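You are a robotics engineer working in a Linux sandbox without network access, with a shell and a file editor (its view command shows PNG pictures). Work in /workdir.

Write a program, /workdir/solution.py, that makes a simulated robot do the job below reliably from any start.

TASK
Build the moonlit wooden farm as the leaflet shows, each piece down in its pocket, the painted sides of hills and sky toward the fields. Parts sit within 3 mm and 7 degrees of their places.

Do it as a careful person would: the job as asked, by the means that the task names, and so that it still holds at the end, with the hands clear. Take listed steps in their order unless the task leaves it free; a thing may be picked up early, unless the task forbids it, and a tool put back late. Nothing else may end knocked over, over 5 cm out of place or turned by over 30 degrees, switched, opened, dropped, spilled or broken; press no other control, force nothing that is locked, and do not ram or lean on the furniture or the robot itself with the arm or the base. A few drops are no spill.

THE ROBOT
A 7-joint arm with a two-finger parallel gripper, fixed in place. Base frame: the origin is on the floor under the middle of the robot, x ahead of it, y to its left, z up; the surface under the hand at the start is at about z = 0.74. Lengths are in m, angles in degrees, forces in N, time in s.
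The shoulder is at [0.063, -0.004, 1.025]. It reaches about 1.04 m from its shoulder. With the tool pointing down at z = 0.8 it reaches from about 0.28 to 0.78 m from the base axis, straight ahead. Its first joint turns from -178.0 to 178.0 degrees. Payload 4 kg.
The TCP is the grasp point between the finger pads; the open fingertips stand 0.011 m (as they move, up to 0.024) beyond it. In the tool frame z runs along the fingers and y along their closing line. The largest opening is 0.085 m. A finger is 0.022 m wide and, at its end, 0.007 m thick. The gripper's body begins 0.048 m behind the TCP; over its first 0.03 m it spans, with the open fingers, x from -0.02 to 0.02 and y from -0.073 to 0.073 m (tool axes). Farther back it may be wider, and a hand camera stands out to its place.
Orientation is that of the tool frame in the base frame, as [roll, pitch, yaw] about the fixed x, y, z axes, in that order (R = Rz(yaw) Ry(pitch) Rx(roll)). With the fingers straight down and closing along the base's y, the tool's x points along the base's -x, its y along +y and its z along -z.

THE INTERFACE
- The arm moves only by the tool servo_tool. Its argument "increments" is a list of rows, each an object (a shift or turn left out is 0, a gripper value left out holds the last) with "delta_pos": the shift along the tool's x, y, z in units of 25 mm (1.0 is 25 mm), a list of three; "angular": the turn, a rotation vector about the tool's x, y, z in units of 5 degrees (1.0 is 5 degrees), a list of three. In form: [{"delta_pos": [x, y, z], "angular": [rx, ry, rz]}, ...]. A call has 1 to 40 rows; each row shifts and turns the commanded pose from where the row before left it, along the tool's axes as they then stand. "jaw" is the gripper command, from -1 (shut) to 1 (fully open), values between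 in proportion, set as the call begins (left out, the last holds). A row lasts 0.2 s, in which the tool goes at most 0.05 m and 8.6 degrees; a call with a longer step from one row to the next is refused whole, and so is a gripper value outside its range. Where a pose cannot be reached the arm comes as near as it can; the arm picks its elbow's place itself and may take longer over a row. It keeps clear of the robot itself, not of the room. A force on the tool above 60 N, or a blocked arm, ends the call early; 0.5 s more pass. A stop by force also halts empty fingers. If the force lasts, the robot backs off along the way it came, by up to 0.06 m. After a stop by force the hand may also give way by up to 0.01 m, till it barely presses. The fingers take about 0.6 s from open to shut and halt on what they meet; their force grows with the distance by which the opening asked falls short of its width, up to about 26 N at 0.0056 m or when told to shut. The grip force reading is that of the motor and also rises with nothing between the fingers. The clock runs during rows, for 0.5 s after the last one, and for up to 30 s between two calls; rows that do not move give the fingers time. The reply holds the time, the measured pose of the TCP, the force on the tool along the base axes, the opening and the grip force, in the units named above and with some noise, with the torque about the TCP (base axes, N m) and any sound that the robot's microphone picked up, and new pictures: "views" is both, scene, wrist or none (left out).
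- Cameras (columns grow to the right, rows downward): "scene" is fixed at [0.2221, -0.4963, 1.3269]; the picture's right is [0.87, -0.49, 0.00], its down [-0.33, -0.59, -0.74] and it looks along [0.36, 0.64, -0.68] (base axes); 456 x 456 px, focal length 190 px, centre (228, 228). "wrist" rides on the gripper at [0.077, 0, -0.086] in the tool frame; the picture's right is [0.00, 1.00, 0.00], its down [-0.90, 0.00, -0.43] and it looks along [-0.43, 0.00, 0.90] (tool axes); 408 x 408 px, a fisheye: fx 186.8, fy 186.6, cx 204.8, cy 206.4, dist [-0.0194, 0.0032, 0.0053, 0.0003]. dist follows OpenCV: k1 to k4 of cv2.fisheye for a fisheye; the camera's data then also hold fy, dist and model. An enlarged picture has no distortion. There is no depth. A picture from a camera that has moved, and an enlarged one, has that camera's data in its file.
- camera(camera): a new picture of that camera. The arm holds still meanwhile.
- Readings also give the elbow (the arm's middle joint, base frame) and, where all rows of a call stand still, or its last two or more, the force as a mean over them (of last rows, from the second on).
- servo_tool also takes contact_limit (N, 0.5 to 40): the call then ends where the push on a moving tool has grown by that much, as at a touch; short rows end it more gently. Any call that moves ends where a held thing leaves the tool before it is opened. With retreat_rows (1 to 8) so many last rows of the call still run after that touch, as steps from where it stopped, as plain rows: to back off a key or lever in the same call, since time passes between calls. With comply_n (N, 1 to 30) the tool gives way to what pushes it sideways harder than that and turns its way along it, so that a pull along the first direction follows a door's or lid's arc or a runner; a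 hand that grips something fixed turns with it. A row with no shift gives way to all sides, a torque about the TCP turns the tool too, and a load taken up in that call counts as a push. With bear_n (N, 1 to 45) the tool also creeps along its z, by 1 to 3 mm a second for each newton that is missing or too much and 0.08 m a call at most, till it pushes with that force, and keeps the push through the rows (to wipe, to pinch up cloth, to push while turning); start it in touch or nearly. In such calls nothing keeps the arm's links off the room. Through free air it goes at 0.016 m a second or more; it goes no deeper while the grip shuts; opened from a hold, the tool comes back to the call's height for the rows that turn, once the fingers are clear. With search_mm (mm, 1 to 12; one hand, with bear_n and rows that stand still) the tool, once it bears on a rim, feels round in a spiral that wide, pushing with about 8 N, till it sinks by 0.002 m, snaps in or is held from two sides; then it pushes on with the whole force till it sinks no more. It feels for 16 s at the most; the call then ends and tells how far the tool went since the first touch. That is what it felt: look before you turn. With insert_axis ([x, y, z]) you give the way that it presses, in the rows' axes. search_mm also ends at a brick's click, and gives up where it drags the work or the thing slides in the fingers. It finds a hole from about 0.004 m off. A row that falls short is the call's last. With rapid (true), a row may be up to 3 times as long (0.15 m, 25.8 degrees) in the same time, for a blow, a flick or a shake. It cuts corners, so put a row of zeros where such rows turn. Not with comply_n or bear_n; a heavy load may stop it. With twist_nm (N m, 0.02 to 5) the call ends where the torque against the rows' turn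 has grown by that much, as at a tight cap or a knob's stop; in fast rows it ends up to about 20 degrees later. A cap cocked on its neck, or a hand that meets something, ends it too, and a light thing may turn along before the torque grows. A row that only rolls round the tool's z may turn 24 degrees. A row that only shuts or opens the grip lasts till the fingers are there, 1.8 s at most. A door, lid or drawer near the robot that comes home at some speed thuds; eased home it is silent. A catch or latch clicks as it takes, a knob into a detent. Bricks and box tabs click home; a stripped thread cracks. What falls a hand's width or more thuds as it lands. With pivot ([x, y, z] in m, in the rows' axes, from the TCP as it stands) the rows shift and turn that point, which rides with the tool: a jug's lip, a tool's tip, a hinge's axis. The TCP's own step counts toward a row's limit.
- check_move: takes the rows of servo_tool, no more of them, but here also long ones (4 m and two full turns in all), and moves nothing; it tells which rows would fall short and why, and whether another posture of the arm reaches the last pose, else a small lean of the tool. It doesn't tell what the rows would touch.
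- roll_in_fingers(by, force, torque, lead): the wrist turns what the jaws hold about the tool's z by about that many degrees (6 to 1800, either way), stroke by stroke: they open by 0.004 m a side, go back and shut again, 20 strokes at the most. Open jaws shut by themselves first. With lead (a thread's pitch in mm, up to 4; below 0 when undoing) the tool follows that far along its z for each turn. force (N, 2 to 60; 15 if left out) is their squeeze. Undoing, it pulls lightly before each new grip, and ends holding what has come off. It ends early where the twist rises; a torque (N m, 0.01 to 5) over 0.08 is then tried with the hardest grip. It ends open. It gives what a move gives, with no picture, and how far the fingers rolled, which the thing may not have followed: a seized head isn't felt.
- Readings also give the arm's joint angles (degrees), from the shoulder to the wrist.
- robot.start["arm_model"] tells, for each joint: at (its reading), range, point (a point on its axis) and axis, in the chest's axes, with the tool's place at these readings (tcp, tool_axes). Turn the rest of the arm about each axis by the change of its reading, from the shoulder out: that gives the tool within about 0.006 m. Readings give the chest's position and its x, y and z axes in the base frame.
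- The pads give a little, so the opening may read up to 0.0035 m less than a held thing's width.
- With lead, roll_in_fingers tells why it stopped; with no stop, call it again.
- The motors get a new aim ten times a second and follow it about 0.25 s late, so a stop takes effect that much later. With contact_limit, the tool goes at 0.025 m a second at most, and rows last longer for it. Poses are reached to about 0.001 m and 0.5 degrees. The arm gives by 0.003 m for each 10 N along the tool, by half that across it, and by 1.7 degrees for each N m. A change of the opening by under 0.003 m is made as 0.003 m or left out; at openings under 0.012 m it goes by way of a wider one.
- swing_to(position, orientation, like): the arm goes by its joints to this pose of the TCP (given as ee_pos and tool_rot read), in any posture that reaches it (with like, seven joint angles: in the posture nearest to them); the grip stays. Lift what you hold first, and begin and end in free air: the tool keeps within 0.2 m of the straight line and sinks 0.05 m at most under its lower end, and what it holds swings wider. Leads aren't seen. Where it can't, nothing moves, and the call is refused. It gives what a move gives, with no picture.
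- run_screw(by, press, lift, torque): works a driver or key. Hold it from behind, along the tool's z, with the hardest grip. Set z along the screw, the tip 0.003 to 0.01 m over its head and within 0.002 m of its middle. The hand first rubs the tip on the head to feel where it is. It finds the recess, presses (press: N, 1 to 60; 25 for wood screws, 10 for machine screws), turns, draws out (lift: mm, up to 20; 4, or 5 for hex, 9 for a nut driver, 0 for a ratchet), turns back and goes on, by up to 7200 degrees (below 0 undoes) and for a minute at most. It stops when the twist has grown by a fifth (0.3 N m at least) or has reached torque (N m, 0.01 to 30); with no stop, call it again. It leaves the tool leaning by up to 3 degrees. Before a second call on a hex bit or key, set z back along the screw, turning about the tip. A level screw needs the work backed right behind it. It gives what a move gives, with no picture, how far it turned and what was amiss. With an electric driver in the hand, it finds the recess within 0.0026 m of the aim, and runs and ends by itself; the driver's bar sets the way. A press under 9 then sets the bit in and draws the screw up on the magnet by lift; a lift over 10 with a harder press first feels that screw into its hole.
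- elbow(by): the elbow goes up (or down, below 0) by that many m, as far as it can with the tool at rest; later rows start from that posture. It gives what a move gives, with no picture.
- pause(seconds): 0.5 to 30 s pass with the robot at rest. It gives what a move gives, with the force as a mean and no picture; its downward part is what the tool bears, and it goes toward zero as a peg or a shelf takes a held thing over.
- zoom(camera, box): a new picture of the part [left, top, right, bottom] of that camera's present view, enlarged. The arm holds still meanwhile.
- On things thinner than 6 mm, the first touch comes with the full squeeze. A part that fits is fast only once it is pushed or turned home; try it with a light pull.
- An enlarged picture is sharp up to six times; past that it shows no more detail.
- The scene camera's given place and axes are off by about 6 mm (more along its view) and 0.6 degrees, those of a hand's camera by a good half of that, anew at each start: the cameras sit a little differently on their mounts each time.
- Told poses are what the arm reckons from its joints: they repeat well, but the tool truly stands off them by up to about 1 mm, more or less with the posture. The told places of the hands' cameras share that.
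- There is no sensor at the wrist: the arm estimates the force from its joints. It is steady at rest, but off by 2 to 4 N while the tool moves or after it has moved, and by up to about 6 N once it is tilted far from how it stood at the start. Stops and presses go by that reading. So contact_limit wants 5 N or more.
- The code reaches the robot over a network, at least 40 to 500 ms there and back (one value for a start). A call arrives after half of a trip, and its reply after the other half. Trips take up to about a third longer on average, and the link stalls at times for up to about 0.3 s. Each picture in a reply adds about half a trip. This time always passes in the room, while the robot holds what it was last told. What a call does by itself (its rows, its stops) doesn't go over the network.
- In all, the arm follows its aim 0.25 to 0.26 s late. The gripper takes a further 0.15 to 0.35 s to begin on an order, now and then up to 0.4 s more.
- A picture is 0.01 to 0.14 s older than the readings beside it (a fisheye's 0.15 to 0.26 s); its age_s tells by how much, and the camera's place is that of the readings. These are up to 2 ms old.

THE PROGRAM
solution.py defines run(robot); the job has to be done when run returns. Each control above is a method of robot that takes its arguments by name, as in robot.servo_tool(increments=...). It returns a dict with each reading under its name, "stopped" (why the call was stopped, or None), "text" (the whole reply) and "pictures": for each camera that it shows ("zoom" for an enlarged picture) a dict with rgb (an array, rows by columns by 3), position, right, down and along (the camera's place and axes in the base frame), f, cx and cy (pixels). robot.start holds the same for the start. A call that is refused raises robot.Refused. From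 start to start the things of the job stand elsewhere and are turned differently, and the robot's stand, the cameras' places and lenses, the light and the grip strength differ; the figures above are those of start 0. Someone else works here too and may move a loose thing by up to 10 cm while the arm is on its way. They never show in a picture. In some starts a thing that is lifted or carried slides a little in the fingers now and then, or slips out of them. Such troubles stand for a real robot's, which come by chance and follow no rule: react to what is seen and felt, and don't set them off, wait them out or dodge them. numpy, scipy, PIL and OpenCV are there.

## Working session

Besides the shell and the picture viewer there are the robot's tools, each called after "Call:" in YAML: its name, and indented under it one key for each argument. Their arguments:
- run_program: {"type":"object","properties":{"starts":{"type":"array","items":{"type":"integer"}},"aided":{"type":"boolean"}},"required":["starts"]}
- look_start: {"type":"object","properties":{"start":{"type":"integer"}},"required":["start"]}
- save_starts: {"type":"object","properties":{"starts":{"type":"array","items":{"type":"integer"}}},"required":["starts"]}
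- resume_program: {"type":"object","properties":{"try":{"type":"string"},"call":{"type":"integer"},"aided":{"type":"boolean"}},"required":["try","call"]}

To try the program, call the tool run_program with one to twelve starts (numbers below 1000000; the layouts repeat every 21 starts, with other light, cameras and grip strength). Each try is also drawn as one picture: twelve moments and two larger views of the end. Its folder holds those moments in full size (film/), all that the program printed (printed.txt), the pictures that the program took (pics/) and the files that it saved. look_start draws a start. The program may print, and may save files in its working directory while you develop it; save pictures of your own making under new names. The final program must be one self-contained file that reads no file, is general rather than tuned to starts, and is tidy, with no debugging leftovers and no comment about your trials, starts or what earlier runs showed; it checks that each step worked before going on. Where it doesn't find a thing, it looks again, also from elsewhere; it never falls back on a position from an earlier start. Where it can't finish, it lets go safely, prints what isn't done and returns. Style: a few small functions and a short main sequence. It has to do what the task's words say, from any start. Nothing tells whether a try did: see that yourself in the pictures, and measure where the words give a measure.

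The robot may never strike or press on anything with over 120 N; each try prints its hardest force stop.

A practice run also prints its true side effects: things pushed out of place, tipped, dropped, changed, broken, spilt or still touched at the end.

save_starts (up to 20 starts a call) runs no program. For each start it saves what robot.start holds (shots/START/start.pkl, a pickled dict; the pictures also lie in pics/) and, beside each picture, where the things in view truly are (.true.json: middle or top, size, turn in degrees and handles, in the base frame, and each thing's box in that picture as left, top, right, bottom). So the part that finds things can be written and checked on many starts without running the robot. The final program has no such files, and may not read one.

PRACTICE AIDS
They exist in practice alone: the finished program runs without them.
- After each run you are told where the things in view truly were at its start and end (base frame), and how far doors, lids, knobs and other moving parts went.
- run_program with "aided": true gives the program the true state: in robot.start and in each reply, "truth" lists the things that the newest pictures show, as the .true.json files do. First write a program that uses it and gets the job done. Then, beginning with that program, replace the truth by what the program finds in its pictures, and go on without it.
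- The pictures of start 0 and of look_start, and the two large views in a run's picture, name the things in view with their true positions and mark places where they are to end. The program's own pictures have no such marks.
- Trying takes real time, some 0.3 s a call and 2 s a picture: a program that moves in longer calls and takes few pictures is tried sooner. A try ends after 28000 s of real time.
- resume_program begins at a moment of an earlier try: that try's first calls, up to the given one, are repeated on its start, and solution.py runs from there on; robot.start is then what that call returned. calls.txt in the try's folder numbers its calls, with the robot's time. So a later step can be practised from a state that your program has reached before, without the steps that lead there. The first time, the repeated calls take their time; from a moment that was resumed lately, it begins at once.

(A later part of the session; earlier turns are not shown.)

```bash
cd /workdir; cat src/80_job.py
```

```text
# ---------------------------------------------------------------- building

# Where a piece is tried, in turn, around the place at which its pocket is seen.
PECKS = np.vstack([np.zeros((2, 3)), ring(0.9, 0, 4), ring(1.7, 0, 5)]) * MM

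# How a piece may sit in the fingers: as gripped, slid along them, turned in them; and in its pocket: home, or not.
IN_POCKET = [((0.4, 0.4, 0.4, 0.3, 0.3, 1), (3, 1.5, 1), 0), ((2, 2, 3, 8, 8, 3), (14, 8, 5, 3, 1.5, 1), 0)]
IN_HAND = [((0.3, 0.5, 0.3, 0.3, 0.3, 0.2), (3, 1.5, 1), 0),
           ((0.1, 0.5, 5, 0.3, 0.3, 0.2), (10, 6, 3, 1.5, 1), 0.045),
           ((4, 0.5, 4, 0.5, 6, 0.3), (12, 8, 5, 3, 1.5, 1), 0.14)]


class Builder:
    def __init__(self, robot):
        self.arm = Arm(robot)
        self.eye = Eye(self.arm)
        self.scene = explore(self.arm, self.eye)
        self.held = self.grasp = self.origin = None
        self.standpoints = itertools.cycle([shift(0.03, 0.08), shift(-0.06, -0.08), shift()])
        keep("board", "", self.scene.board, [])  # DEV

    # moving about

    def headroom(self, relief, tool, gap):
        """How far the hand, the span of its fingers and what it holds are above the things around, at this pose."""
        points = [hand_points(round(gap, 3)), np.linspace(-gap / 2 * Y, gap / 2 * Y, 15) + fingertips(0) * Z]
        if self.held:
            points.append(apply(inverse(self.grasp), self.held.shape.cloud))
        return relief.room(apply(tool, np.vstack(points)), 4)

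    def above(self, tool, gap=None):
        """The lowest pose straight above, at which the hand is clear of everything."""
        room = self.headroom(self.scene.relief(self.held), tool, gap or self.arm.gap)
        return shift(z=max(0, 0.015 - room)) @ tool

    def route(self, relief, start, end, gap):
        """The corners of an arch between two poses that is no higher than what is in the way demands."""
        first, last = (frame(pose[:3, :3], (*pose[:2, 3], 0)) for pose in (start, end))
        way = [first] + self.arm.way(first, last, 10 * MM, ease=1)
        heights = maximum_filter1d([0.012 - self.headroom(relief, pose, gap) for pose in way], 5)
        heights[[0, -1]] = np.maximum(heights[[0, -1]], (start[2, 3], end[2, 3]))
        return [shift(z=heights[index]) @ way[index] for index in arch(heights)]

    def find_route(self, target, gap):
        """The direct route to the target or, if that rises out of reach, one round by the left or right."""
        arm, relief = self.arm, self.scene.relief(self.held)

        def in_reach(route):
            return arm.reaches(*(pose for pose in route if min(apart(pose, arm.aim)[0], apart(pose, target)[0]) > 5 * MM))

        direct = self.route(relief, arm.aim, target, gap)
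        if in_reach(direct):
            return direct
        for aside, pose in itertools.product((-0.07, 0.07, -0.14, 0.14, -0.21, 0.21), (arm.aim, target)):
            detour = self.route(relief, arm.aim, shift(*aside * self.scene.board[:3, 1]) @ pose, gap)
            detour += self.route(relief, detour[-1], target, gap)
            if in_reach(detour):
                note("  DETOUR", aside)  # DEV
                return detour
        return direct

    def go(self, target, gap=None, rest=3):
        arm = self.arm
        first, *corners = self.find_route(target, max(gap or 0, arm.gap))
        if first[2, 3] > arm.aim[2, 3] + 2 * MM:
            arm.travel(first, pace=25 * MM)
        if corners[-1][2, 3] > target[2, 3]:
            corners.append(target)
        arm.travel(*corners, rest=rest, gap=gap)

    def turn_hand(self, twist):
        """Makes a large twist of the empty hand in the free air over the fields."""
        arm = self.arm
        if arm.needs_swing(twist):
            self.go(arm.pose_at(np.r_[apply(self.scene.board, (-0.05, 0, 0.21)), 0, 0, 0, arm.twist(arm.aim)]), rest=0)
            arm.twist_to(twist)

    # looking

    def look_around(self):
        """Surveys the table again, from elsewhere, for the pieces that aren't where they were."""
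        scene = self.scene
        self.turn_hand(0)
        self.go(self.eye.vantage(apply(scene.board, (-0.1, 0, 0)), 0.4 * Z), 0.085, rest=0)
        views = survey(self.arm, self.eye, scene.board @ next(self.standpoints))
        scene.search_lost(views)
        scene.search_moved(views)

    def close_ups(self, piece):
        ends = (-0.09, 0.09) if piece.shape.long else [0]
        radius = min(piece.shape.radius + 0.025, 0.085)
        return [self.eye.zoom(apply(piece.pose, piece.shape.middle + end * Y), radius) for end in ends]

    def viewpoints(self, piece, twist):
        """Poses within reach from which nothing hides the piece."""
        arm, others, peak = self.arm, self.scene.relief(piece), np.r_[piece.middle[:2], piece.top]
        outward = apply(turn(Z, arm.bearing(peak)), -Y)
        for aside in ((0, 0.08), (0, -0.08), (-0.08, 0), (0.06, 0), (0, 0)):
            for lean, height in ((0, 0.16), (20, 0.16), (-15, 0.16), (35, 0.16), (-15, 0.23)):
                tool = arm.pose_at(np.r_[peak + height * Z, lean * outward, twist])
                tool = self.above(shift(*(tool[:2, :2] @ aside)) @ tool @ shift(*-self.eye.place[:3, 3]), 0.07)
                sight = np.linspace(peak, (tool @ self.eye.place)[:3, 3], 60)
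                if others.room(sight, 2) > 0 and arm.reaches(tool):
                    yield tool
                    break
        yield self.eye.vantage(peak, 0.35 * Z, twist)

    def look_at(self, piece, twist, sides):
        """Close-ups of a piece from so many sides."""
        self.turn_hand(twist)
        views = []
        for tool in itertools.islice(self.viewpoints(piece, twist), sides):
            self.go(tool, 0.07)
            views += self.close_ups(piece)
        return views

    def inspect(self, piece, twist):
        """Finds a piece anew in close-ups, and returns them."""
        before, views = piece.pose, self.look_at(piece, twist, 3 if piece.shape.small else 2)
        score, piece.pose = fit_resting(piece.shape, piece.pose, views, self.scene.ground, 0.01)
        keep("inspect", piece.name, piece.pose, views)  # DEV
        if piece.shape.small or score < 0.6:
            self.scene.search(views, piece, 0.85, before)
        if piece.pose is None:
            raise Failed(f"the {piece.name} is not where it was")
        if piece is self.scene.sky:
            self.scene.face_sky(views)
        note("  inspect", score, piece.score, vec(inverse(self.scene.board) @ piece.pose)[:3], "tilt", round(angle(Z, piece.pose[:3, 2])), "moved", np.linalg.norm(apply(before, piece.shape.middle) - piece.middle) * 1000)  # DEV
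        return views

    def check_grasp(self):
        """Measures how the piece sits in the fingers."""
        piece, tool, ground = self.held, self.arm.pose, self.scene.ground
        piece.pose = tool @ inverse(self.grasp)
        views = self.close_ups(piece)
        finds = fit_cases(piece.shape, piece.pose, views, ground, IN_HAND, tool @ shift(z=0.018))
        before = piece.pose  # DEV
        _, piece.pose = likeliest(finds[:1] + [find for find in finds if find[1][2, 3] < piece.pose[2, 3] + 1.5 * MM])
        note("  inhand", *[f[0] for f in finds], ["", "SLID", "FREE"][[f[1] is piece.pose for f in finds].index(True)], "foot", tool[:3, :3].T @ (piece.pose - before)[:3, 3] * 1000, "rot", vec(inverse(tool) @ piece.pose @ inverse(before) @ tool)[3:], "gap", self.arm.gap * 1000); keep("held0", piece.name, before, views); keep("held", piece.name, piece.pose, views)  # DEV
        self.grasp = inverse(piece.pose) @ tool

    def fit_pockets(self, plank, empty, point, radius=0.07):
        """The pose of the board or the rack by the rims of the empty pockets around a point, or None."""
        view = self.eye.zoom(point, radius)
        view.hidden += cv2.dilate(view.silhouette([solid for piece in self.scene.pieces for solid in piece.solids()]), np.ones((5, 5)))
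        pose, _, share = fit_board([view], plank, self.eye.mount, (4, 2, 1, 1), (1, 1, 0.1, 0.01, 0.01, 0.1), FIXED, empty)
        note("  board", share, vec(inverse(plank) @ pose)[[0, 1, 2, 5]].round(2).tolist()); keep("plank", "", pose, [view])  # DEV
        return pose if share > 0.6 else None

    def check_board(self, point):
        """Measures where the board is, and looks for it from higher up if it has been moved."""
        scene, empty = self.scene, self.scene.empty_pockets()
        board = self.fit_pockets(scene.board, empty, point)
        if board is None:
            back = self.arm.aim
            self.go(self.eye.vantage(scene.board[:3, 3], 0.36 * Z, self.arm.twist(back)))
            self.held.pose = self.arm.pose @ inverse(self.grasp)
            for guess in (scene.board, match_board(self.eye.zoom(scene.board[:3, 3], 0.25), empty)):
                board = self.fit_pockets(guess, empty, guess[:3, 3], 0.15) if board is None else board
        if board is None and len(empty) > 2:
            raise Failed("the board is not in sight")
        scene.move_board(scene.board if board is None else board)

    def check_place(self, place, twin):
        """Holds the piece beside its place and measures both; returns the pose in which it will sit."""
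        scene, arm, shape = self.scene, self.arm, self.held.shape
        seat = scene.seat(place)
        home = seat @ twin @ self.grasp
        ahead = unit(home[:3, 0] * (1, 1, 0))
        asides = np.outer((0.025, -0.025, 0.017, -0.015), seat[:3, 0]) if shape.folds == 1 else np.outer((-0.045, -0.02, 0), ahead)
        tools = [self.above(shift(*aside + (shape.sink + 0.012) * Z) @ home) for aside in asides]
        self.go(min(tools, key=lambda tool: (not arm.reaches(tool), tool[2, 3] > home[2, 3] + 0.11)))
        self.check_grasp()
        point = seat[:3, 3] + min(shape.size[1] / 2, 0.08) * ahead
        if place == "rack":
            rack = self.fit_pockets(scene.rack, ["sky"], point)
            scene.rack = scene.rack if rack is None else rack
        else:
            self.check_board(point)
        if place in STACKED:
            base = scene.seated[STACKED[place][0]]
            views = self.close_ups(base)
            views[0].hidden += views[0].silhouette(self.held.solids())
            before = base.pose  # DEV
            base.pose = fit_piece(base.shape, base.pose, views, scene.ground, (0.5, 0.5, 0.05, 0.3, 0.3, 1), (3, 2, 1, 1))
            note("  base", likeness(base.shape, base.pose, views, scene.ground), vec(inverse(before) @ base.pose)); keep("base", base.name, base.pose, views)  # DEV
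        return scene.seat(place) @ twin

    def check_seat(self, piece, seat, views=()):
        """Looks from several sides whether a piece sits home."""
        piece.pose = seat
        for sides in (1 if views else 2, 3):
            views = [*views, *self.look_at(piece, self.arm.twist(self.arm.aim), sides)]
            finds = fit_cases(piece.shape, seat, views, self.scene.relief(piece), IN_POCKET, seat)
            score, pose = likeliest(finds)
            note("  seat", finds[0][0], finds[1][0], (apply(inverse(seat) @ finds[1][1], piece.shape.middle) - piece.shape.middle) * 1000, vec(inverse(seat) @ finds[1][1])[3:]); keep("seat", piece.name, pose, views)  # DEV
            off = (apply(inverse(seat) @ pose, piece.shape.middle) - piece.shape.middle) / MM
            if score > 0.3 and np.abs(off).max() < 4.3 and off[2] < 2.4 and angle(pose[:3, 2], seat[:3, 2]) < 6:
                return
        piece.pose = pose
        raise Failed(f"the {piece.name} does not sit home")

    # handling

    def pick(self, piece, plan, views):
        """Takes a last look at the piece from just above it, and grips it."""
        arm, gap, ground = self.arm, plan.width + PICK_ROOM, self.scene.ground
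        self.turn_hand(arm.twist(piece.pose @ plan.grasp))
        rise = piece.top - apply(piece.pose @ plan.grasp, hand_points(gap))[:, 2].min()
        self.go(self.above(shift(z=rise + 0.025) @ piece.pose @ plan.grasp, gap), gap)
        last = self.close_ups(piece)
        before = piece.pose  # DEV
        piece.pose = fit_piece(piece.shape, piece.pose, views + last, ground, (5, 5, 0.3, 0.01, 0.01, 3), (3, 1.5, 1))
        score = likeness(piece.shape, piece.pose, last, ground)
        keep("hover", piece.name, piece.pose, last)  # DEV
        if score < 0.25:
            raise Failed(f"the {piece.name} has moved")
        tool = piece.pose @ plan.grasp
        upward = unit(Z - tool[2, 1] * tool[:3, 1]) * (rise + 0.006)
        arm.travel(shift(*upward) @ tool, pace=10 * MM)
        if apart(arm.pose, arm.aim)[0] > 1.2 * MM:
            arm.travel(shift(*(arm.aim - arm.pose)[:3, 3]) @ arm.aim)
        arm.press(-upward, 10)
        if (arm.pose - tool)[:3, 3] @ unit(upward) > 3 * MM or apart(arm.pose, tool)[0] > 5 * MM:
            raise Failed(f"the fingers met something beside the {piece.name}")
        arm.grip(0)
        note("  grip", score, apart(before, piece.pose)[0] * 1000, "gap", arm.gap * 1000, plan.width * 1000, vec(inverse(tool) @ arm.pose))  # DEV
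        if abs(arm.gap - plan.width) > 4 * MM:
            arm.grip(max(gap, arm.gap + RELEASE_ROOM))
            raise Failed(f"the fingers missed the {piece.name}")
        off = inverse(tool) @ arm.pose
        self.held, self.origin = piece, piece.pose
        self.grasp = plan.grasp @ shift(off[0, 3], 0, off[2, 3]) @ turn(Y, np.degrees(off[0, 2]))
        arm.travel(shift(z=0.02) @ arm.aim, pace=6 * MM)

    def lead_with_corner(self, seat, depth):
        """Sets a corner of a long panel into the slot, slides it to the slot's end and levels the panel about it."""
        arm, outward = self.arm, np.sign(self.grasp[1, 0]) * Y
        corner, axis = outward * self.held.shape.size[1] / 2, np.cross(Z, outward)
        tilted = seat @ shift(*(depth + 0.003) * Z - 0.004 * outward) @ about(corner, turn(axis, 2.5))
        arm.settle(tilted @ self.grasp, apply(inverse(self.grasp), corner))
        arm.press(-(depth + 0.001) * Z, 10)
        arm.press(0.0065 * seat[:3, :3] @ outward, 7)
        arm.move(arm.aim @ inverse(self.grasp) @ about(corner, turn(axis, -2.5)) @ self.grasp, pace=1.5 * MM, contact_limit=10)

    def lower(self, seat, depth, tries):
        """Lowers the held piece over this depth into a pose; tells whether it got far enough down to be let go."""
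        arm, home = self.arm, seat @ self.grasp
        self.go(self.above(shift(z=depth + 0.008) @ home), rest=0)
        if self.held.shape.long and depth > 4 * MM:
            self.lead_with_corner(seat, depth)
        else:
            arm.settle(shift(z=depth + 0.003) @ home, inverse(self.grasp)[:3, 3])
        first = home[:3, :3].T @ (arm.pose @ inverse(self.grasp) - seat)[:3, 3] * 1000  # DEV
        arm.press((home[2, 3] - 0.003 - arm.aim[2, 3]) * Z, 10)
        enough = max(2.7 * MM, depth - 3 * MM if tries else 0)
        note("  down", "n", arm.attempts, first, home[:3, :3].T @ (arm.pose @ inverse(self.grasp) - seat)[:3, 3] * 1000, arm.state["wrist_force"], "j3", arm.state["joint angles"][2], "MISS" * int(arm.pose[2, 3] - home[2, 3] > enough))  # DEV
        if arm.gap < 4 * MM:
            raise Failed(f"the {self.held.name} has slipped out")
        return arm.pose[2, 3] - home[2, 3] < enough

    def release(self):
        """Lets the piece come to rest between the fingers, opens them as wide as there is room for, and draws them up."""
        arm, piece, relief = self.arm, self.held, self.scene.relief(self.held)
        piece.pose, self.held = arm.pose @ inverse(self.grasp), None
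        narrow, *wider = np.clip(arm.gap + np.array([RELEASE_ROOM, 0.011, 0.024]), 0.013, 0.085).round(4)
        if not piece.shape.small:
            arm.move(rest=9, gap=narrow)
        arm.grip(max([narrow] + [gap for gap in wider if relief.room(apply(arm.pose, hand_points(gap)), 4) > -MM]))
        arm.travel(shift(z=max(0.02, piece.top + 0.054 - arm.pose[2, 3])) @ arm.aim, pace=10 * MM, rest=3)

    def insert(self, place, twin):
        """Puts the held piece into its place; where it lands on the rim, it is lifted and tried anew."""
        piece = self.held
        taken_aslant = piece.shape.small and self.origin[2, 2] < 0.99
        for tries, peck in enumerate(PECKS[:4] if taken_aslant else PECKS):
            seat = self.check_place(place, twin)
            if self.lower(shift(*peck) @ seat, RACK_DEPTH if place == "rack" else piece.shape.sink, tries):
                self.release()
                return self.check_seat(piece, seat, self.close_ups(piece))
        raise Failed(f"the {piece.name} does not go in")

    def put_down(self, target):
        depth = max(0, self.scene.ground.at(target[:3, 3]) - apply(target, self.held.shape.points)[:, 2].min())
        for tries, peck in enumerate(PECKS[:1 if depth < 4 * MM else None]):
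            self.go(self.above(target @ self.grasp))
            self.check_grasp()
            if self.lower(shift(*peck) @ target, depth, tries):
                break
        self.release()

    # choosing what to do

    def free_spots(self, piece):
        """Level places on the mat with the most room around them."""
        relief = self.scene.relief(piece)
        room = cv2.distanceTransform(np.uint8(np.abs(relief.heights - TABLE_Z - MAT_TOP) < MM), cv2.DIST_L2, 5)
        for _ in range(2):
            cell = np.array(np.unravel_index(room.argmax(), room.shape))
            cv2.circle(room, cell[::-1].tolist(), 50, 0, -1)
            yield shift(*(cell - Relief.CELLS // 2) * Relief.CELL, TABLE_Z + MAT_TOP)

    def plan_aside(self, piece):
        """A move to a free spot: upright if possible, else lying so that it can be stood up next."""
        shape, relief, spots = piece.shape, self.scene.relief(piece), list(self.free_spots(piece))

        def targets(rest):
            rest = rest @ shift(*-shape.middle)
            rest = shift(z=-apply(rest, shape.points)[:, 2].min()) @ rest
            return [spot @ turn(Z, yaw) @ rest for spot in spots for yaw in range(0, 360, 30)]

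        def move(pose, targets):
            twins = shape.twins if shape.folds else shape.twins[:1]
            return plan_move(self.arm, relief, shape, pose, [target @ twin for target in targets for twin in twins], 55)

        def stand_up(pose):
            plans = (move(pose, targets(turn(Y, tilt))) for tilt in shape.self_righting)
            return next((plan for plan in plans if plan and plan.cost < 260), None)

        detours = (move(piece.pose, [target]) for rest in shape.rests[1:] for target in targets(rest) if stand_up(target))
        return stand_up(piece.pose) or next(filter(None, detours), None) or move(piece.pose, targets(shape.rests[0]))

    def plan_into(self, piece, place):
        targets = [self.scene.seat(place) @ twin for twin in piece.shape.twins]
        return plan_move(self.arm, self.scene.relief(piece), piece.shape, piece.pose, targets, 20 if piece.shape.small else 40)

    def behind_sky(self, piece):
        x, y, _ = apply(inverse(self.scene.seat("rack")), piece.middle)
        return piece.shape.small and -0.05 < x < 0.13 and abs(y) < 0.2

    def sky_aside(self):
        """Whether the sky has yet to be set upright in its rack again."""
        scene = self.scene
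        return scene.sky in scene.loose() and scene.sky.pose is not None and (scene.on_board(scene.sky) or scene.sky.tilt > 4)

    def has_room(self, piece, place):
        seat = self.scene.seat(place)
        return plan_move(self.arm, self.scene.relief(piece), piece.shape, shift(z=0.05) @ seat, [seat], 20) is not None

    def bring(self, piece, place, twist=0.0):
        """Moves a piece into a place, or else does something that makes this possible; tells whether it is there."""
        views = self.inspect(piece, twist)
        plan = self.plan_into(piece, place)
        if plan:
            note("  plan", plan.cost, vec(plan.grasp)[:3], "pitch", angle(-Z, plan.grasp[:3, 2]), "twist", round(self.arm.twist(piece.pose @ plan.grasp)), round(self.arm.twist(plan.target @ plan.grasp)))  # DEV
            self.pick(piece, plan, views)
            self.insert(place, inverse(self.scene.seat(place)) @ plan.target)
            return True
        if not self.has_room(piece, place):
            raise Failed(f"something is in the way of the {piece.name}")
        plan = self.plan_aside(piece)
        if plan:
            note("  plan ASIDE", plan.cost, vec(plan.grasp)[:3], "pitch", angle(-Z, plan.grasp[:3, 2]), "tilt", angle(Z, plan.target[:3, 2]))  # DEV
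            self.pick(piece, plan, views)
            self.put_down(plan.target)
        elif self.behind_sky(piece) and not self.scene.on_board(self.scene.sky):
            note("  SKY ASIDE")  # DEV
            self.bring(self.scene.sky, "olive hill")
        else:
            raise Failed(f"the {piece.name} can't be reached")
        return False

    def advance(self, place):
        """One try at filling a place."""
        scene, pieces = self.scene, [piece for piece in self.scene.loose() if piece.name == kind(place)]
        if any(piece.pose is None for piece in pieces + [scene.sky]):
            self.look_around()
        plans = {piece: self.plan_into(piece, place) for piece in pieces if piece.pose is not None}
        if not plans:
            raise Failed(f"the {kind(place)} is not in sight")
        piece = min(plans, key=lambda piece: (not scene.on_board(piece), plans[piece].cost if plans[piece] else 1000 + piece.tilt))
        if piece is not scene.sky and self.sky_aside() and not self.behind_sky(piece):
            note("  SKY BACK")  # DEV
            self.bring(scene.sky, "rack")
        elif self.bring(piece, place, self.arm.twist(piece.pose @ plans[piece].grasp) if plans[piece] else 0):
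            scene.seated[place] = piece

    def recover(self):
        """Gets the hand empty after a step that failed: sets a small piece down on the mat, any other where it was."""
        piece, arm = self.held, self.arm
        if piece and arm.gap > 4 * MM:
            targets = [self.origin]
            if piece.shape.small and (arm.pose @ inverse(self.grasp))[2, 2] > 0.99:
                targets += [frame((arm.pose @ inverse(self.grasp))[:3, :3], spot[:3, 3]) for spot in self.free_spots(piece)]
            with contextlib.suppress(Failed):
                self.put_down(max(targets[::-1], key=lambda target: arm.reaches(target @ self.grasp)))
        if self.held:
            arm.grip(arm.gap + 0.015)
            piece.pose, self.held = None, None

    def fill(self, place):
        """Tries to fill a place until it is filled, or the same thing keeps going wrong."""
        troubles = Counter()
        for _ in range(12):
            if place in self.scene.seated or place in STACKED and STACKED[place][0] not in self.scene.seated:
                return
            if len(LOG) > 480: return  # DEV
            note("STEP", place)  # DEV
            try:
                self.advance(place)
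            except (Failed, self.arm.robot.Refused) as trouble:
                note("  FAILED", trouble)  # DEV
                self.recover()
                troubles[str(trouble)] += 1
                if troubles[str(trouble)] > 3:
                    return

    def review(self):
        """Looks whether the pieces that tip easily still sit home; from one that doesn't, the steps are undone."""
        seated = self.scene.seated
        for index, place in enumerate(TOP_HEAVY):
            try:
                if place in seated:
                    self.check_seat(seated[place], seated[place].pose)
            except Failed:
                note("  FAILED review", place)  # DEV
                for undone in TOP_HEAVY[index:]:
                    seated.pop(undone, None)

    def withdraw(self):
        self.go(self.eye.vantage(apply(self.scene.board, (-0.1, 0, 0)), 0.35 * Z, self.arm.twist(self.arm.aim)), rest=2)
        self.eye.zoom(self.scene.board[:3, 3], 0.15)  # DEV


def run(robot):
    seated = {}
    try:
        builder = Builder(robot)
        seated = builder.scene.seated
        for _ in range(3):
            for place in STEPS:
                builder.fill(place)
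            builder.review()
            if len(seated) == len(STEPS):
                break
        builder.withdraw()
    except (Failed, robot.Refused) as trouble:
        print("Stopped:", trouble)
    missing = [place for place in STEPS if place not in seated]
    print("Not done: " + ", ".join(missing) if missing else "The farm is built.")
```

```bash
cd /workdir; cat src/10_geometry.py src/20_kit.py src/30_view.py src/40_board.py
```

```text
"""Builds the moonlit wooden farm in the order of its leaflet, guided by the hand camera."""
import contextlib
import functools
import itertools
from collections import Counter, namedtuple

import cv2
import numpy as np
from scipy.ndimage import maximum_filter1d
from scipy.optimize import least_squares
from scipy.spatial import ConvexHull
from scipy.spatial.transform import Rotation

MM = 0.001
X, Y, Z = np.eye(3)


class Failed(Exception):
    """A step did not work."""


# ---------------------------------------------------------------- poses

def frame(rotation=np.eye(3), position=(0, 0, 0)):
    pose = np.eye(4)
    pose[:3, :3], pose[:3, 3] = rotation, position
    return pose


def shift(x=0.0, y=0.0, z=0.0):
    return frame(position=(x, y, z))


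def turn(axis, degrees):
    return frame(cv2.Rodrigues(np.radians(degrees) * np.asarray(axis, float))[0])


def nudge(step):
    """The pose for a shift (mm) and a rotation vector (degrees)."""
    return shift(*np.asarray(step[:3]) * MM) @ turn(step[3:6], 1.0)


def inverse(pose):
    return frame(pose[:3, :3].T, -pose[:3, :3].T @ pose[:3, 3])


def apply(pose, points):
    return np.asarray(points) @ pose[:3, :3].T + pose[:3, 3]


def unit(vectors):
    return vectors / np.maximum(np.linalg.norm(vectors, axis=-1, keepdims=True), 1e-12)


def angle(a, b):
    return np.degrees(np.arccos(np.clip(unit(a) @ unit(b), -1, 1)))


def apart(a, b):
    """The distance (m) and the angle (degrees) between two poses."""
    cosine = (np.trace(a[:3, :3].T @ b[:3, :3]) - 1) / 2
    return np.linalg.norm(a[:3, 3] - b[:3, 3]), np.degrees(np.arccos(np.clip(cosine, -1, 1)))


def about(point, rotation):
    return shift(*point) @ rotation @ shift(*-point)


def arch(heights):
    """The indices at which a string drawn taut over these heights bends, and those of its ends."""
    over = heights - np.linspace(heights[0], heights[-1], len(heights))
    top = over.argmax()
    if over[top] < 3 * MM:
        return [0, len(heights) - 1]
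    return arch(heights[:top + 1])[:-1] + [top + index for index in arch(heights[top:])]


class Relief:
    """A map of the heights of convex solids above the table."""
    CELL, CELLS = 1.5 * MM, 1400

    def __init__(self, solids=(), below=None):
        self.heights = np.full((self.CELLS,) * 2, TABLE_Z, np.float32) if below is None else below.heights.copy()
        self.grown = {0: self.heights}
        for corners in solids:
            cells = self.cells(corners)
            mask = np.zeros(np.ptp(cells, axis=0) + 1, np.uint8)
            cv2.fillConvexPoly(mask, cv2.convexHull((cells - cells.min(0))[:, ::-1].astype(np.int32)), 1)
            cells = np.argwhere(mask) + cells.min(0)
            planes = ConvexHull(corners).equations
            planes = planes[planes[:, 2] > 0.15]
            tops = (-((cells - self.CELLS // 2) * self.CELL @ planes[:, :2].T + planes[:, 3]) / planes[:, 2]).min(1)
            self.heights[tuple(cells.T)] = np.maximum(self.heights[tuple(cells.T)], tops)

    def cells(self, points):
        return (np.round(points[..., :2] / self.CELL).astype(int) + self.CELLS // 2).clip(0, self.CELLS - 1)

    def at(self, points, around=0):
        """The greatest height within so many cells of each point."""
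        if around not in self.grown:
            self.grown[around] = cv2.dilate(self.heights, cv2.getStructuringElement(cv2.MORPH_ELLIPSE, (2 * around + 1,) * 2))
        return self.grown[around][tuple(np.moveaxis(self.cells(points), -1, 0))]

    def room(self, points, around):
        """How far the points are above everything within so many cells of them."""
        return (points[:, 2] - self.at(points, around)).min()

    def cut(self, points):
        """The points, raised to the surface where they are below it."""
        return np.c_[points[:, :2], np.maximum(points[:, 2], self.at(points))]


# ---------------------------------------------------------------- the kit (sizes in mm)

TABLE_Z = 0.74
MAT_TOP, RACK_TOP, BOARD_TOP, RACK_DEPTH = 8.7 * MM, 22.7 * MM, 28.7 * MM, 10 * MM

# In the board's frame x runs from the fields to the sky and y to the left.
# A pocket is (x, y, diameter) or (x, y, depth, width, turn).
POCKETS = {
    "green tile": (-70, 75, 31, 31, 45), "red tile": (-70, 15, 31, 31, 45), "olive tile": (-70, -45, 31, 31, 45),
    "farmhouse": (-6, -78, 27, 51, 0), "barn": (-13, 100, 27, 45, 0),
    "pumpkin": (-34, -15, 17), "silo": (-10, 48, 23),
    "left tree": (4, 5, 11), "middle tree": (4, -30, 11), "right tree": (-48, -112, 11),
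    "wide hill": (30, 62.5, 10, 116, 0), "narrow hill": (30, -75, 10, 91, 0),
    "olive hill": (52, 0, 10, 241, 0), "moon": (71, -35, 9, 13, 0), "sky": (90, 0, 10, 241, 0),
}


def ring(radius, height, count=24):
    angles = np.linspace(0, 2 * np.pi, count, endpoint=False)
    return np.c_[radius * np.cos(angles), radius * np.sin(angles), np.full(count, height)]


def box(xs, ys, zs):
    return np.array(list(itertools.product(xs, ys, zs))) * MM


def block(depth, width, bottom, top):
    return box((-depth / 2, depth / 2), (-width / 2, width / 2), (bottom, top))


def bevelled(depth, width, height, bevel=0.9):
    return np.vstack([block(depth - 2 * x, width - 2 * y, z, height - z) for x, y, z in bevel * (1 - np.eye(3))])


def lathed(*profile):
    return np.vstack([ring(radius, height) for radius, height in profile]) * MM


def gabled(length, *profile):
    return np.vstack([block(2 * half, length, height, height)[::2] for half, height in profile])


class Shape:
    """A kind of piece, as painted convex solids above its foot.

    It looks alike after a turn by 360 / folds (0: round), sinks so far into its pocket, can lie at these
    tilts about its y axis, and has holds for the fingers: (turn of the closing line from x, width, y, z).
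    """

    def __init__(self, *solids, folds, sink, tilts, holds):
        self.solids, self.paint, self.folds, self.sink, self.holds = solids, solids[0][0], folds, sink * MM, holds
        self.twins = [turn(Z, yaw) for yaw in range(0, 360, 360 // (folds or 24))]
        self.points = np.vstack([points for _, points in solids])
        lines = [np.linspace(points[:, None], points, 12).reshape(-1, 3) for _, points in solids if len(points) < 40]
        self.cloud = np.unique(np.vstack([self.points, *lines]).round(3), axis=0)
        self.size = np.ptp(self.points, axis=0)
        self.middle, self.long = Z * self.size[2] / 2, self.size[1] > 0.2
        self.radius = np.linalg.norm(self.points - self.middle, axis=1).max()
        self.self_righting = (0, 20, 35) if self.size[2] < self.size[0] else [0]
        self.small = bool(self.radius < 0.05)
        self.rests = [turn(Y, tilt) for tilt in (0, *tilts)] + [turn(X, 90)] * (folds == 2 and self.small)


def tile(paint):
    return Shape((paint, bevelled(29.8, 29.8, 18.1)), folds=4, sink=8, tilts=[90], holds=[(0, 30, 0, 14), (90, 30, 0, 14)])


def house(paint, width, height):
    return Shape((paint, bevelled(25.8, width - 0.2, height)), ("wood", block(10, 20, height, height + 5)),
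                 folds=2, sink=8, tilts=(90, 180), holds=[(0, 26, 0, 24), (90, width, 0, 24)])


def roof(paint, length, tilts, *profile):
    return Shape((paint, gabled(length - 0.45, (15.75, 0), (16, 7.8), *profile)),
                 folds=2, sink=5, tilts=tilts, holds=[(0, 32, 0, 5), (90, length, 0, 10)])


def panel(paint, holds, *skyline):
    posts = [box((-4.5, 4.5), [y], (0, top)) for y, top in skyline]
    return Shape(*[(paint, np.vstack(pair)) for pair in zip(posts, posts[1:])],
                 folds=1, sink=8, tilts=(90, -90), holds=[(0, 9, *hold) for hold in holds])


SHAPES = {
    "green tile": tile("green"), "red tile": tile("red"), "olive tile": tile("olive"),
    "farmhouse": house("white", 50, 40), "barn": house("red", 44, 36),
    "pumpkin": Shape(("orange", lathed((8.5, 9), (12.3, 13), (13.5, 20), (11.7, 26), (5, 29.5))),
                     ("orange", lathed((7.2, 0), (8, 0.8), (8, 9))), ("green", lathed((2, 29), (2, 35))),
                     folds=0, sink=8, tilts=[80], holds=[(0, 27, 0, 20)]),
    "silo": Shape(("white", lathed((10, 0), (11, 1), (11, 55), (10, 56))), ("wood", lathed((4, 56), (4, 62))),
                  folds=0, sink=8, tilts=[90], holds=[(0, 22, 0, 36)]),
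    "dome": Shape(("grey", lathed((12.6, 0), (13, 0.4), (12.9, 10.2), (9, 17), (0.3, 22.4))),
                  folds=0, sink=6, tilts=(120, 90, 150), holds=[(0, 26, 0, 7)]),
    "farmhouse roof": roof("grey", 56, [132], (0.7, 24.9)), "barn roof": roof("brown", 50, (122, 150), (10, 17.8), (0.5, 22.9)),
    "tree": Shape(("leaf", lathed((7, 17), (12.8, 22.8), (13, 32), (2.2, 65.7))), ("bark", lathed((5, 0), (5, 18))),
                  folds=0, sink=8, tilts=[108], holds=[(0, 26, 0, 27)]),
    "chimney": Shape(("red", bevelled(11.8, 11.8, 28, 0.75)), folds=4, sink=15, tilts=[90], holds=[(0, 12, 0, 22), (90, 12, 0, 22)]),
    "wide hill": panel("green", [(10, 57)], (-57.4, 36.4), (-5, 64.3), (20, 72.4), (57.4, 74.2)),
    "narrow hill": panel("green", [(-8, 57)], (-45, 72), (-18, 68.8), (10, 59.8), (45, 37.6)),
    "olive hill": panel("olive", [(55, 86), (38, 85), (-95, 83)], (-119.8, 95.8), (-55, 82.6), (-15, 82.6), (45, 93.4), (80, 92.2), (119.8, 79)),
    "moon": Shape(("white", lathed((19.7, -3.8), (19.7, 3.8))[:, ::-1] + 116.5 * MM * Z), ("navy", block(7.8, 11.7, 0, 98)),
                  folds=2, sink=8, tilts=[90], holds=[(0, 8, 0, 116), (90, 40, 0, 116)]),
    "sky": panel("navy", [(0, 127), (-75, 123)], (-119.8, 129), (-80, 137.2), (-35, 141.4), (35, 141.4), (80, 137.2), (119.8, 129)),
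}

# The leaflet's steps, and for the pieces that sit on another one, that one and the height on it.
STEPS = ["green tile", "red tile", "olive tile", "farmhouse", "barn", "pumpkin", "silo", "dome", "farmhouse roof",
         "barn roof", "left tree", "middle tree", "right tree", "chimney", "wide hill", "narrow hill", "olive hill",
         "moon", "sky"]
STACKED = {"dome": ("silo", 56), "farmhouse roof": ("farmhouse", 40), "barn roof": ("barn", 36),
           "chimney": ("farmhouse roof", 10)}
TOP_HEAVY = ["olive hill", "moon", "sky"]

BOARD = block(210, 280, -20, 0)
RACK = box((-106, 110), (-130, 130), (-14, 0))
LEAFLET = gabled(424, (130, 0), (4, 277)) + 128 * MM * X


# ---------------------------------------------------------------- pictures

# The ranges of log(red / green), log(blue / green) and brightness, with the table as grey of 190.
PAINTS = {
    "green": ((-1.1, -0.2), (-0.85, -0.1), (0, 300)), "leaf": ((-0.8, -0.15), (-1.8, -0.6), (0, 300)),
    "olive": ((-0.16, 0.28), (-2.4, -0.65), (0, 300)), "orange": ((0.35, 1.1), (-2.2, -0.7), (20, 330)),
    "red": ((0.72, 1.7), (-0.75, 0.05), (20, 330)), "brown": ((0.42, 0.85), (-0.75, -0.15), (0, 220)),
    "bark": ((0.55, 1.4), (-1.4, -0.45), (0, 220)), "wood": ((0.06, 0.34), (-0.62, -0.17), (30, 330)),
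    "navy": ((-0.3, 0.12), (0.06, 0.7), (-20, 170)), "grey": ((-0.12, 0.12), (-0.2, 0.16), (0, 118)),
    "white": ((-0.14, 0.15), (-0.225, -0.025), (60, 330)),
}


class View:
    """A picture with its camera; mount corrects the camera's told pose, gain its colours."""

    def __init__(self, picture, mount=np.eye(4), gain=1.0):
        axes = Rotation.from_matrix(np.array([picture[k] for k in ("right", "down", "along")]).T)
        self.told = frame(axes.as_matrix(), picture["position"])
        self.pose = self.told @ mount
        self.focal = np.array([picture["f"], picture.get("fy", picture["f"])])
        self.centre = np.array([picture["cx"], picture["cy"]]) - 0.5
        self.distortion = picture.get("dist")
        self.raw = picture["rgb"]
        self.hidden = np.zeros(self.raw.shape[:2], np.float32)
        self.balance(gain)

    def balance(self, gain):
        """Sets the colours, and for each paint how well each pixel matches it (0 to 1)."""
        self.rgb = (self.raw * gain).astype(np.float32)
        self.rgb[(self.raw[..., 1] > 250) & (self.raw[..., 2] > 200)] = (255, 250, 230)
        smooth = cv2.GaussianBlur(self.rgb, (0, 0), 0.7) + 4
        traits = np.log(smooth[..., 0] / smooth[..., 1]), np.log(smooth[..., 2] / smooth[..., 1]), smooth.max(-1) - 4
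        self.paints = {name: 1 / (1 + np.max([np.abs(2 * trait - low - high) / (high - low)
                                              for trait, (low, high) in zip(traits, ranges)], 0) ** 8)
                       for name, ranges in PAINTS.items()}
        self.painted = np.max([match for name, match in self.paints.items() if name != "wood"], 0)

    def project(self, points, pose=None):
        local = apply(inverse(self.pose if pose is None else pose), points)
        if self.distortion is None:
            return self.centre + self.focal * local[..., :2] / np.maximum(local[..., 2:], 5 * MM)
        theta = np.arctan2(np.linalg.norm(local[..., :2], axis=-1, keepdims=True), local[..., 2:])
        radius = theta * np.polyval([*self.distortion[::-1], 1], theta ** 2)
        return self.centre + self.focal * radius * unit(local[..., :2])

    def on_level(self, pixels, height):
        rays = np.insert((pixels - self.centre) / self.focal, 2, 1.0, axis=-1) @ self.pose[:3, :3].T
        return self.pose[:3, 3] + rays * (height - self.pose[2, 3]) / rays[..., 2:]

    def pixel_size(self, point):
        return max((point - self.pose[:3, 3]) @ self.pose[:3, 2], 0.05) / self.focal[0]

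    def shows(self, pixels, margin=3):
        inside = ((pixels > margin) & (pixels < np.array(self.hidden.shape[::-1]) - 1 - margin)).all(-1)
        return inside & (sample(self.hidden, pixels) < 0.5)

    def silhouette(self, solids):
        return filled(self.hidden.shape, [self.project(corners) for corners in solids])


def filled(size, polygons):
    mask = np.zeros(size, np.float32)
    for pixels in polygons:
        cv2.fillConvexPoly(mask, cv2.convexHull(pixels.clip(-9999, 9999).round().astype(np.int32)), 1)
    return mask


def sample(image, pixels):
    grid = np.array(pixels, np.float32, ndmin=3)
    return cv2.remap(image, grid, None, cv2.INTER_CUBIC).reshape(pixels.shape[:-1] + image.shape[2:])


# ---------------------------------------------------------------- the board and its surroundings

GRID = 3 * MM


def pocket_outline(x, y, depth, width=None, yaw=0):
    """The corners of a pocket's rim, anticlockwise, in the board's frame."""
    if width is None:
        corners = ring(depth / 2, 0, 24)
    else:
        corners = np.array([(1, 1, 0), (-1, 1, 0), (-1, -1, 0), (1, -1, 0)]) * (depth / 2, width / 2, 0)
    return apply(shift(x, y) @ turn(Z, yaw), corners) * MM


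def rim_points(names):
    """Points on the rims of these pockets, and the rims' directions there."""
    points, directions = [], []
    for name in names:
        corners = pocket_outline(*POCKETS[name])
        for a, b in zip(corners, np.roll(corners, -1, 0)):
            count = int(np.linalg.norm(b - a) / (5 * MM)) + 1
            points += [a + (b - a) * (k + 0.5) / count for k in range(count)]
            directions += [unit(b - a)] * count
    return np.array(points), np.array(directions)


def level_grid(centre, height):
    span = np.arange(-0.6, 0.6, GRID)
    return np.stack(np.meshgrid(centre[0] + span, centre[1] + span, [height], indexing="ij"), -1)[:, :, 0]


def match_board(view, empty=tuple(POCKETS)):
    """The likeliest pose of the board, by the dark pattern of its empty pockets."""
    grid = level_grid(view.pose[:3, 3], TABLE_Z + BOARD_TOP)
    top_view = cv2.GaussianBlur(sample(view.rgb, view.project(grid)), (0, 0), 0.8).clip(1)
    grey = np.log(top_view.mean(-1) + 10)
    wood = (top_view[..., 0] > 1.2 * top_view[..., 2]) & (top_view[..., 0] > 25)
    dark = (cv2.morphologyEx(grey, cv2.MORPH_CLOSE, np.ones((7, 7))) - grey).clip(0, 0.4) * wood
    best = (-1.0, None)
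    for yaw in range(0, 360, 4):
        pattern = np.zeros((480, 480), np.float32)
        for pocket in map(POCKETS.get, empty):
            corners = np.round(apply(turn(Z, yaw), pocket_outline(*pocket))[:, 1::-1] / GRID * 4 + 240)
            cv2.fillPoly(pattern, [corners.astype(np.int32)], 1.0 if pocket[2] < 20 else 0.3)
        pattern = cv2.GaussianBlur(pattern, (0, 0), 4)[::4, ::4]
        scores = cv2.matchTemplate(dark, pattern, cv2.TM_CCOEFF_NORMED) * (cv2.blur(dark, (120, 120)) > 0.005)[60:-59, 60:-59]
        row, column = np.unravel_index(scores.argmax(), scores.shape)
        if scores[row, column] > best[0]:
            best = (scores[row, column], shift(*grid[row + 60, column + 60]) @ turn(Z, yaw))
    return best[1]


def painted_area(views, centre, paint):
    """The points, level with the centre, of the largest area near it that all the views see in this paint."""
    grid = level_grid(centre, centre[2])
    seen = np.min([np.where(view.shows(view.project(grid)), sample(cv2.blur(view.paints[paint], (5, 5)), view.project(grid)), 9)
                   for view in views], 0)
    areas = cv2.connectedComponents(cv2.medianBlur(np.uint8((seen > 0.65) & (seen < 9)), 3))[1]
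    near = np.bincount(areas[np.linalg.norm(grid - centre, axis=-1) < 0.3], minlength=2)
    if near[1:].max() < 500:
        raise Failed(f"no {paint} area is in sight")
    return grid[areas == 1 + near[1:].argmax()][:, :2].astype(np.float32)


def find_mat(views, board):
    """The corners of the wooden mat under the board."""
    corners = cv2.boxPoints(cv2.minAreaRect(painted_area(views, apply(board, (MAT_TOP - BOARD_TOP) * Z), "wood")))
    return np.array([(x, y, z) for x, y in corners for z in (TABLE_Z, TABLE_Z + MAT_TOP)])


def find_leaflet(views, board):
    """The corners of the leaflet's stand, by the lower edge of its white page."""
    page = painted_area(views, apply(board, 0.3 * X - BOARD_TOP * Z), "white")
    corners = cv2.approxPolyDP(cv2.convexHull(page), 5 * MM, True)[:, 0]
    a, b = max(zip(corners, np.roll(corners, -1, 0)), key=lambda side: (side[0] - side[1]) @ board[:2, 1])
    edge = shift(*a, TABLE_Z) @ turn(Z, np.degrees(np.arctan2(b[0] - a[0], a[1] - b[1])))
    back, left = ((page - a) @ edge[:2, :2]).T
    return apply(edge @ shift(y=(left[back < 0.03].min() + left[back < 0.03].max()) / 2), LEAFLET)


def find_rims(view, board, points, directions, reach):
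    """Where rim points truly show, looking up to reach (mm) across the rim: points, pixels, normals."""
    pixels = view.project(apply(board, points))
    along = view.project(apply(board, points + MM * directions)) - pixels
    normals = unit(along[:, ::-1] * (-1, 1))
    span = max(2.5, reach * np.median(np.linalg.norm(along, axis=1)))
    steps = np.arange(-span - 1, span + 1, 0.125)
    grey = np.log(sample(view.rgb, pixels[:, None] + steps[:, None] * normals[:, None]).mean(-1) + 400)
    rise = grey[:, 12:] - grey[:, :-12]
    top = rise.argmax(1)
    good = (rise.max(1) > 0.008) & (top > 0) & (top < rise.shape[1] - 1) & view.shows(pixels + span * normals) & view.shows(pixels - span * normals)
    return points[good], (pixels + steps[top + 6, None] * normals)[good], normals[good]


def fit_board(views, board, mount, reaches, board_play, mount_play, empty=tuple(POCKETS)):
    """Adjusts the board's pose and the camera's mount, each within its play, to the rims in the views.

    Returns both, and the share of the rim points in sight that then fit.
    """
    points, directions = rim_points(empty)
    play, step = np.r_[board_play, mount_play], np.zeros(12)

    def misfit(step):
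        placed, mounted = board @ nudge((step * play)[:6]), mount @ nudge((step * play)[6:])
        return np.concatenate([((view.project(apply(placed, at), view.told @ mounted) - pixels) * normals).sum(1)
                               for view, (at, pixels, normals) in zip(views, found)] + [0.3 * step])

    for reach in reaches:
        for view in views:
            view.pose = view.told @ mount @ nudge((step * play)[6:])
        found = [find_rims(view, board @ nudge(step * play), points, directions, reach) for view in views]
        step = least_squares(misfit, step, loss="cauchy", f_scale=0.4 * reach, max_nfev=15).x
    fitting = np.sum(np.abs(misfit(step)[:-12]) < 1.5)
    board, mount = board @ nudge(step * play), mount @ nudge((step * play)[6:])
    in_sight = sum(view.shows(view.project(apply(board, points))).sum() for view in views)
    return board, mount, fitting / max(in_sight, 40)
```

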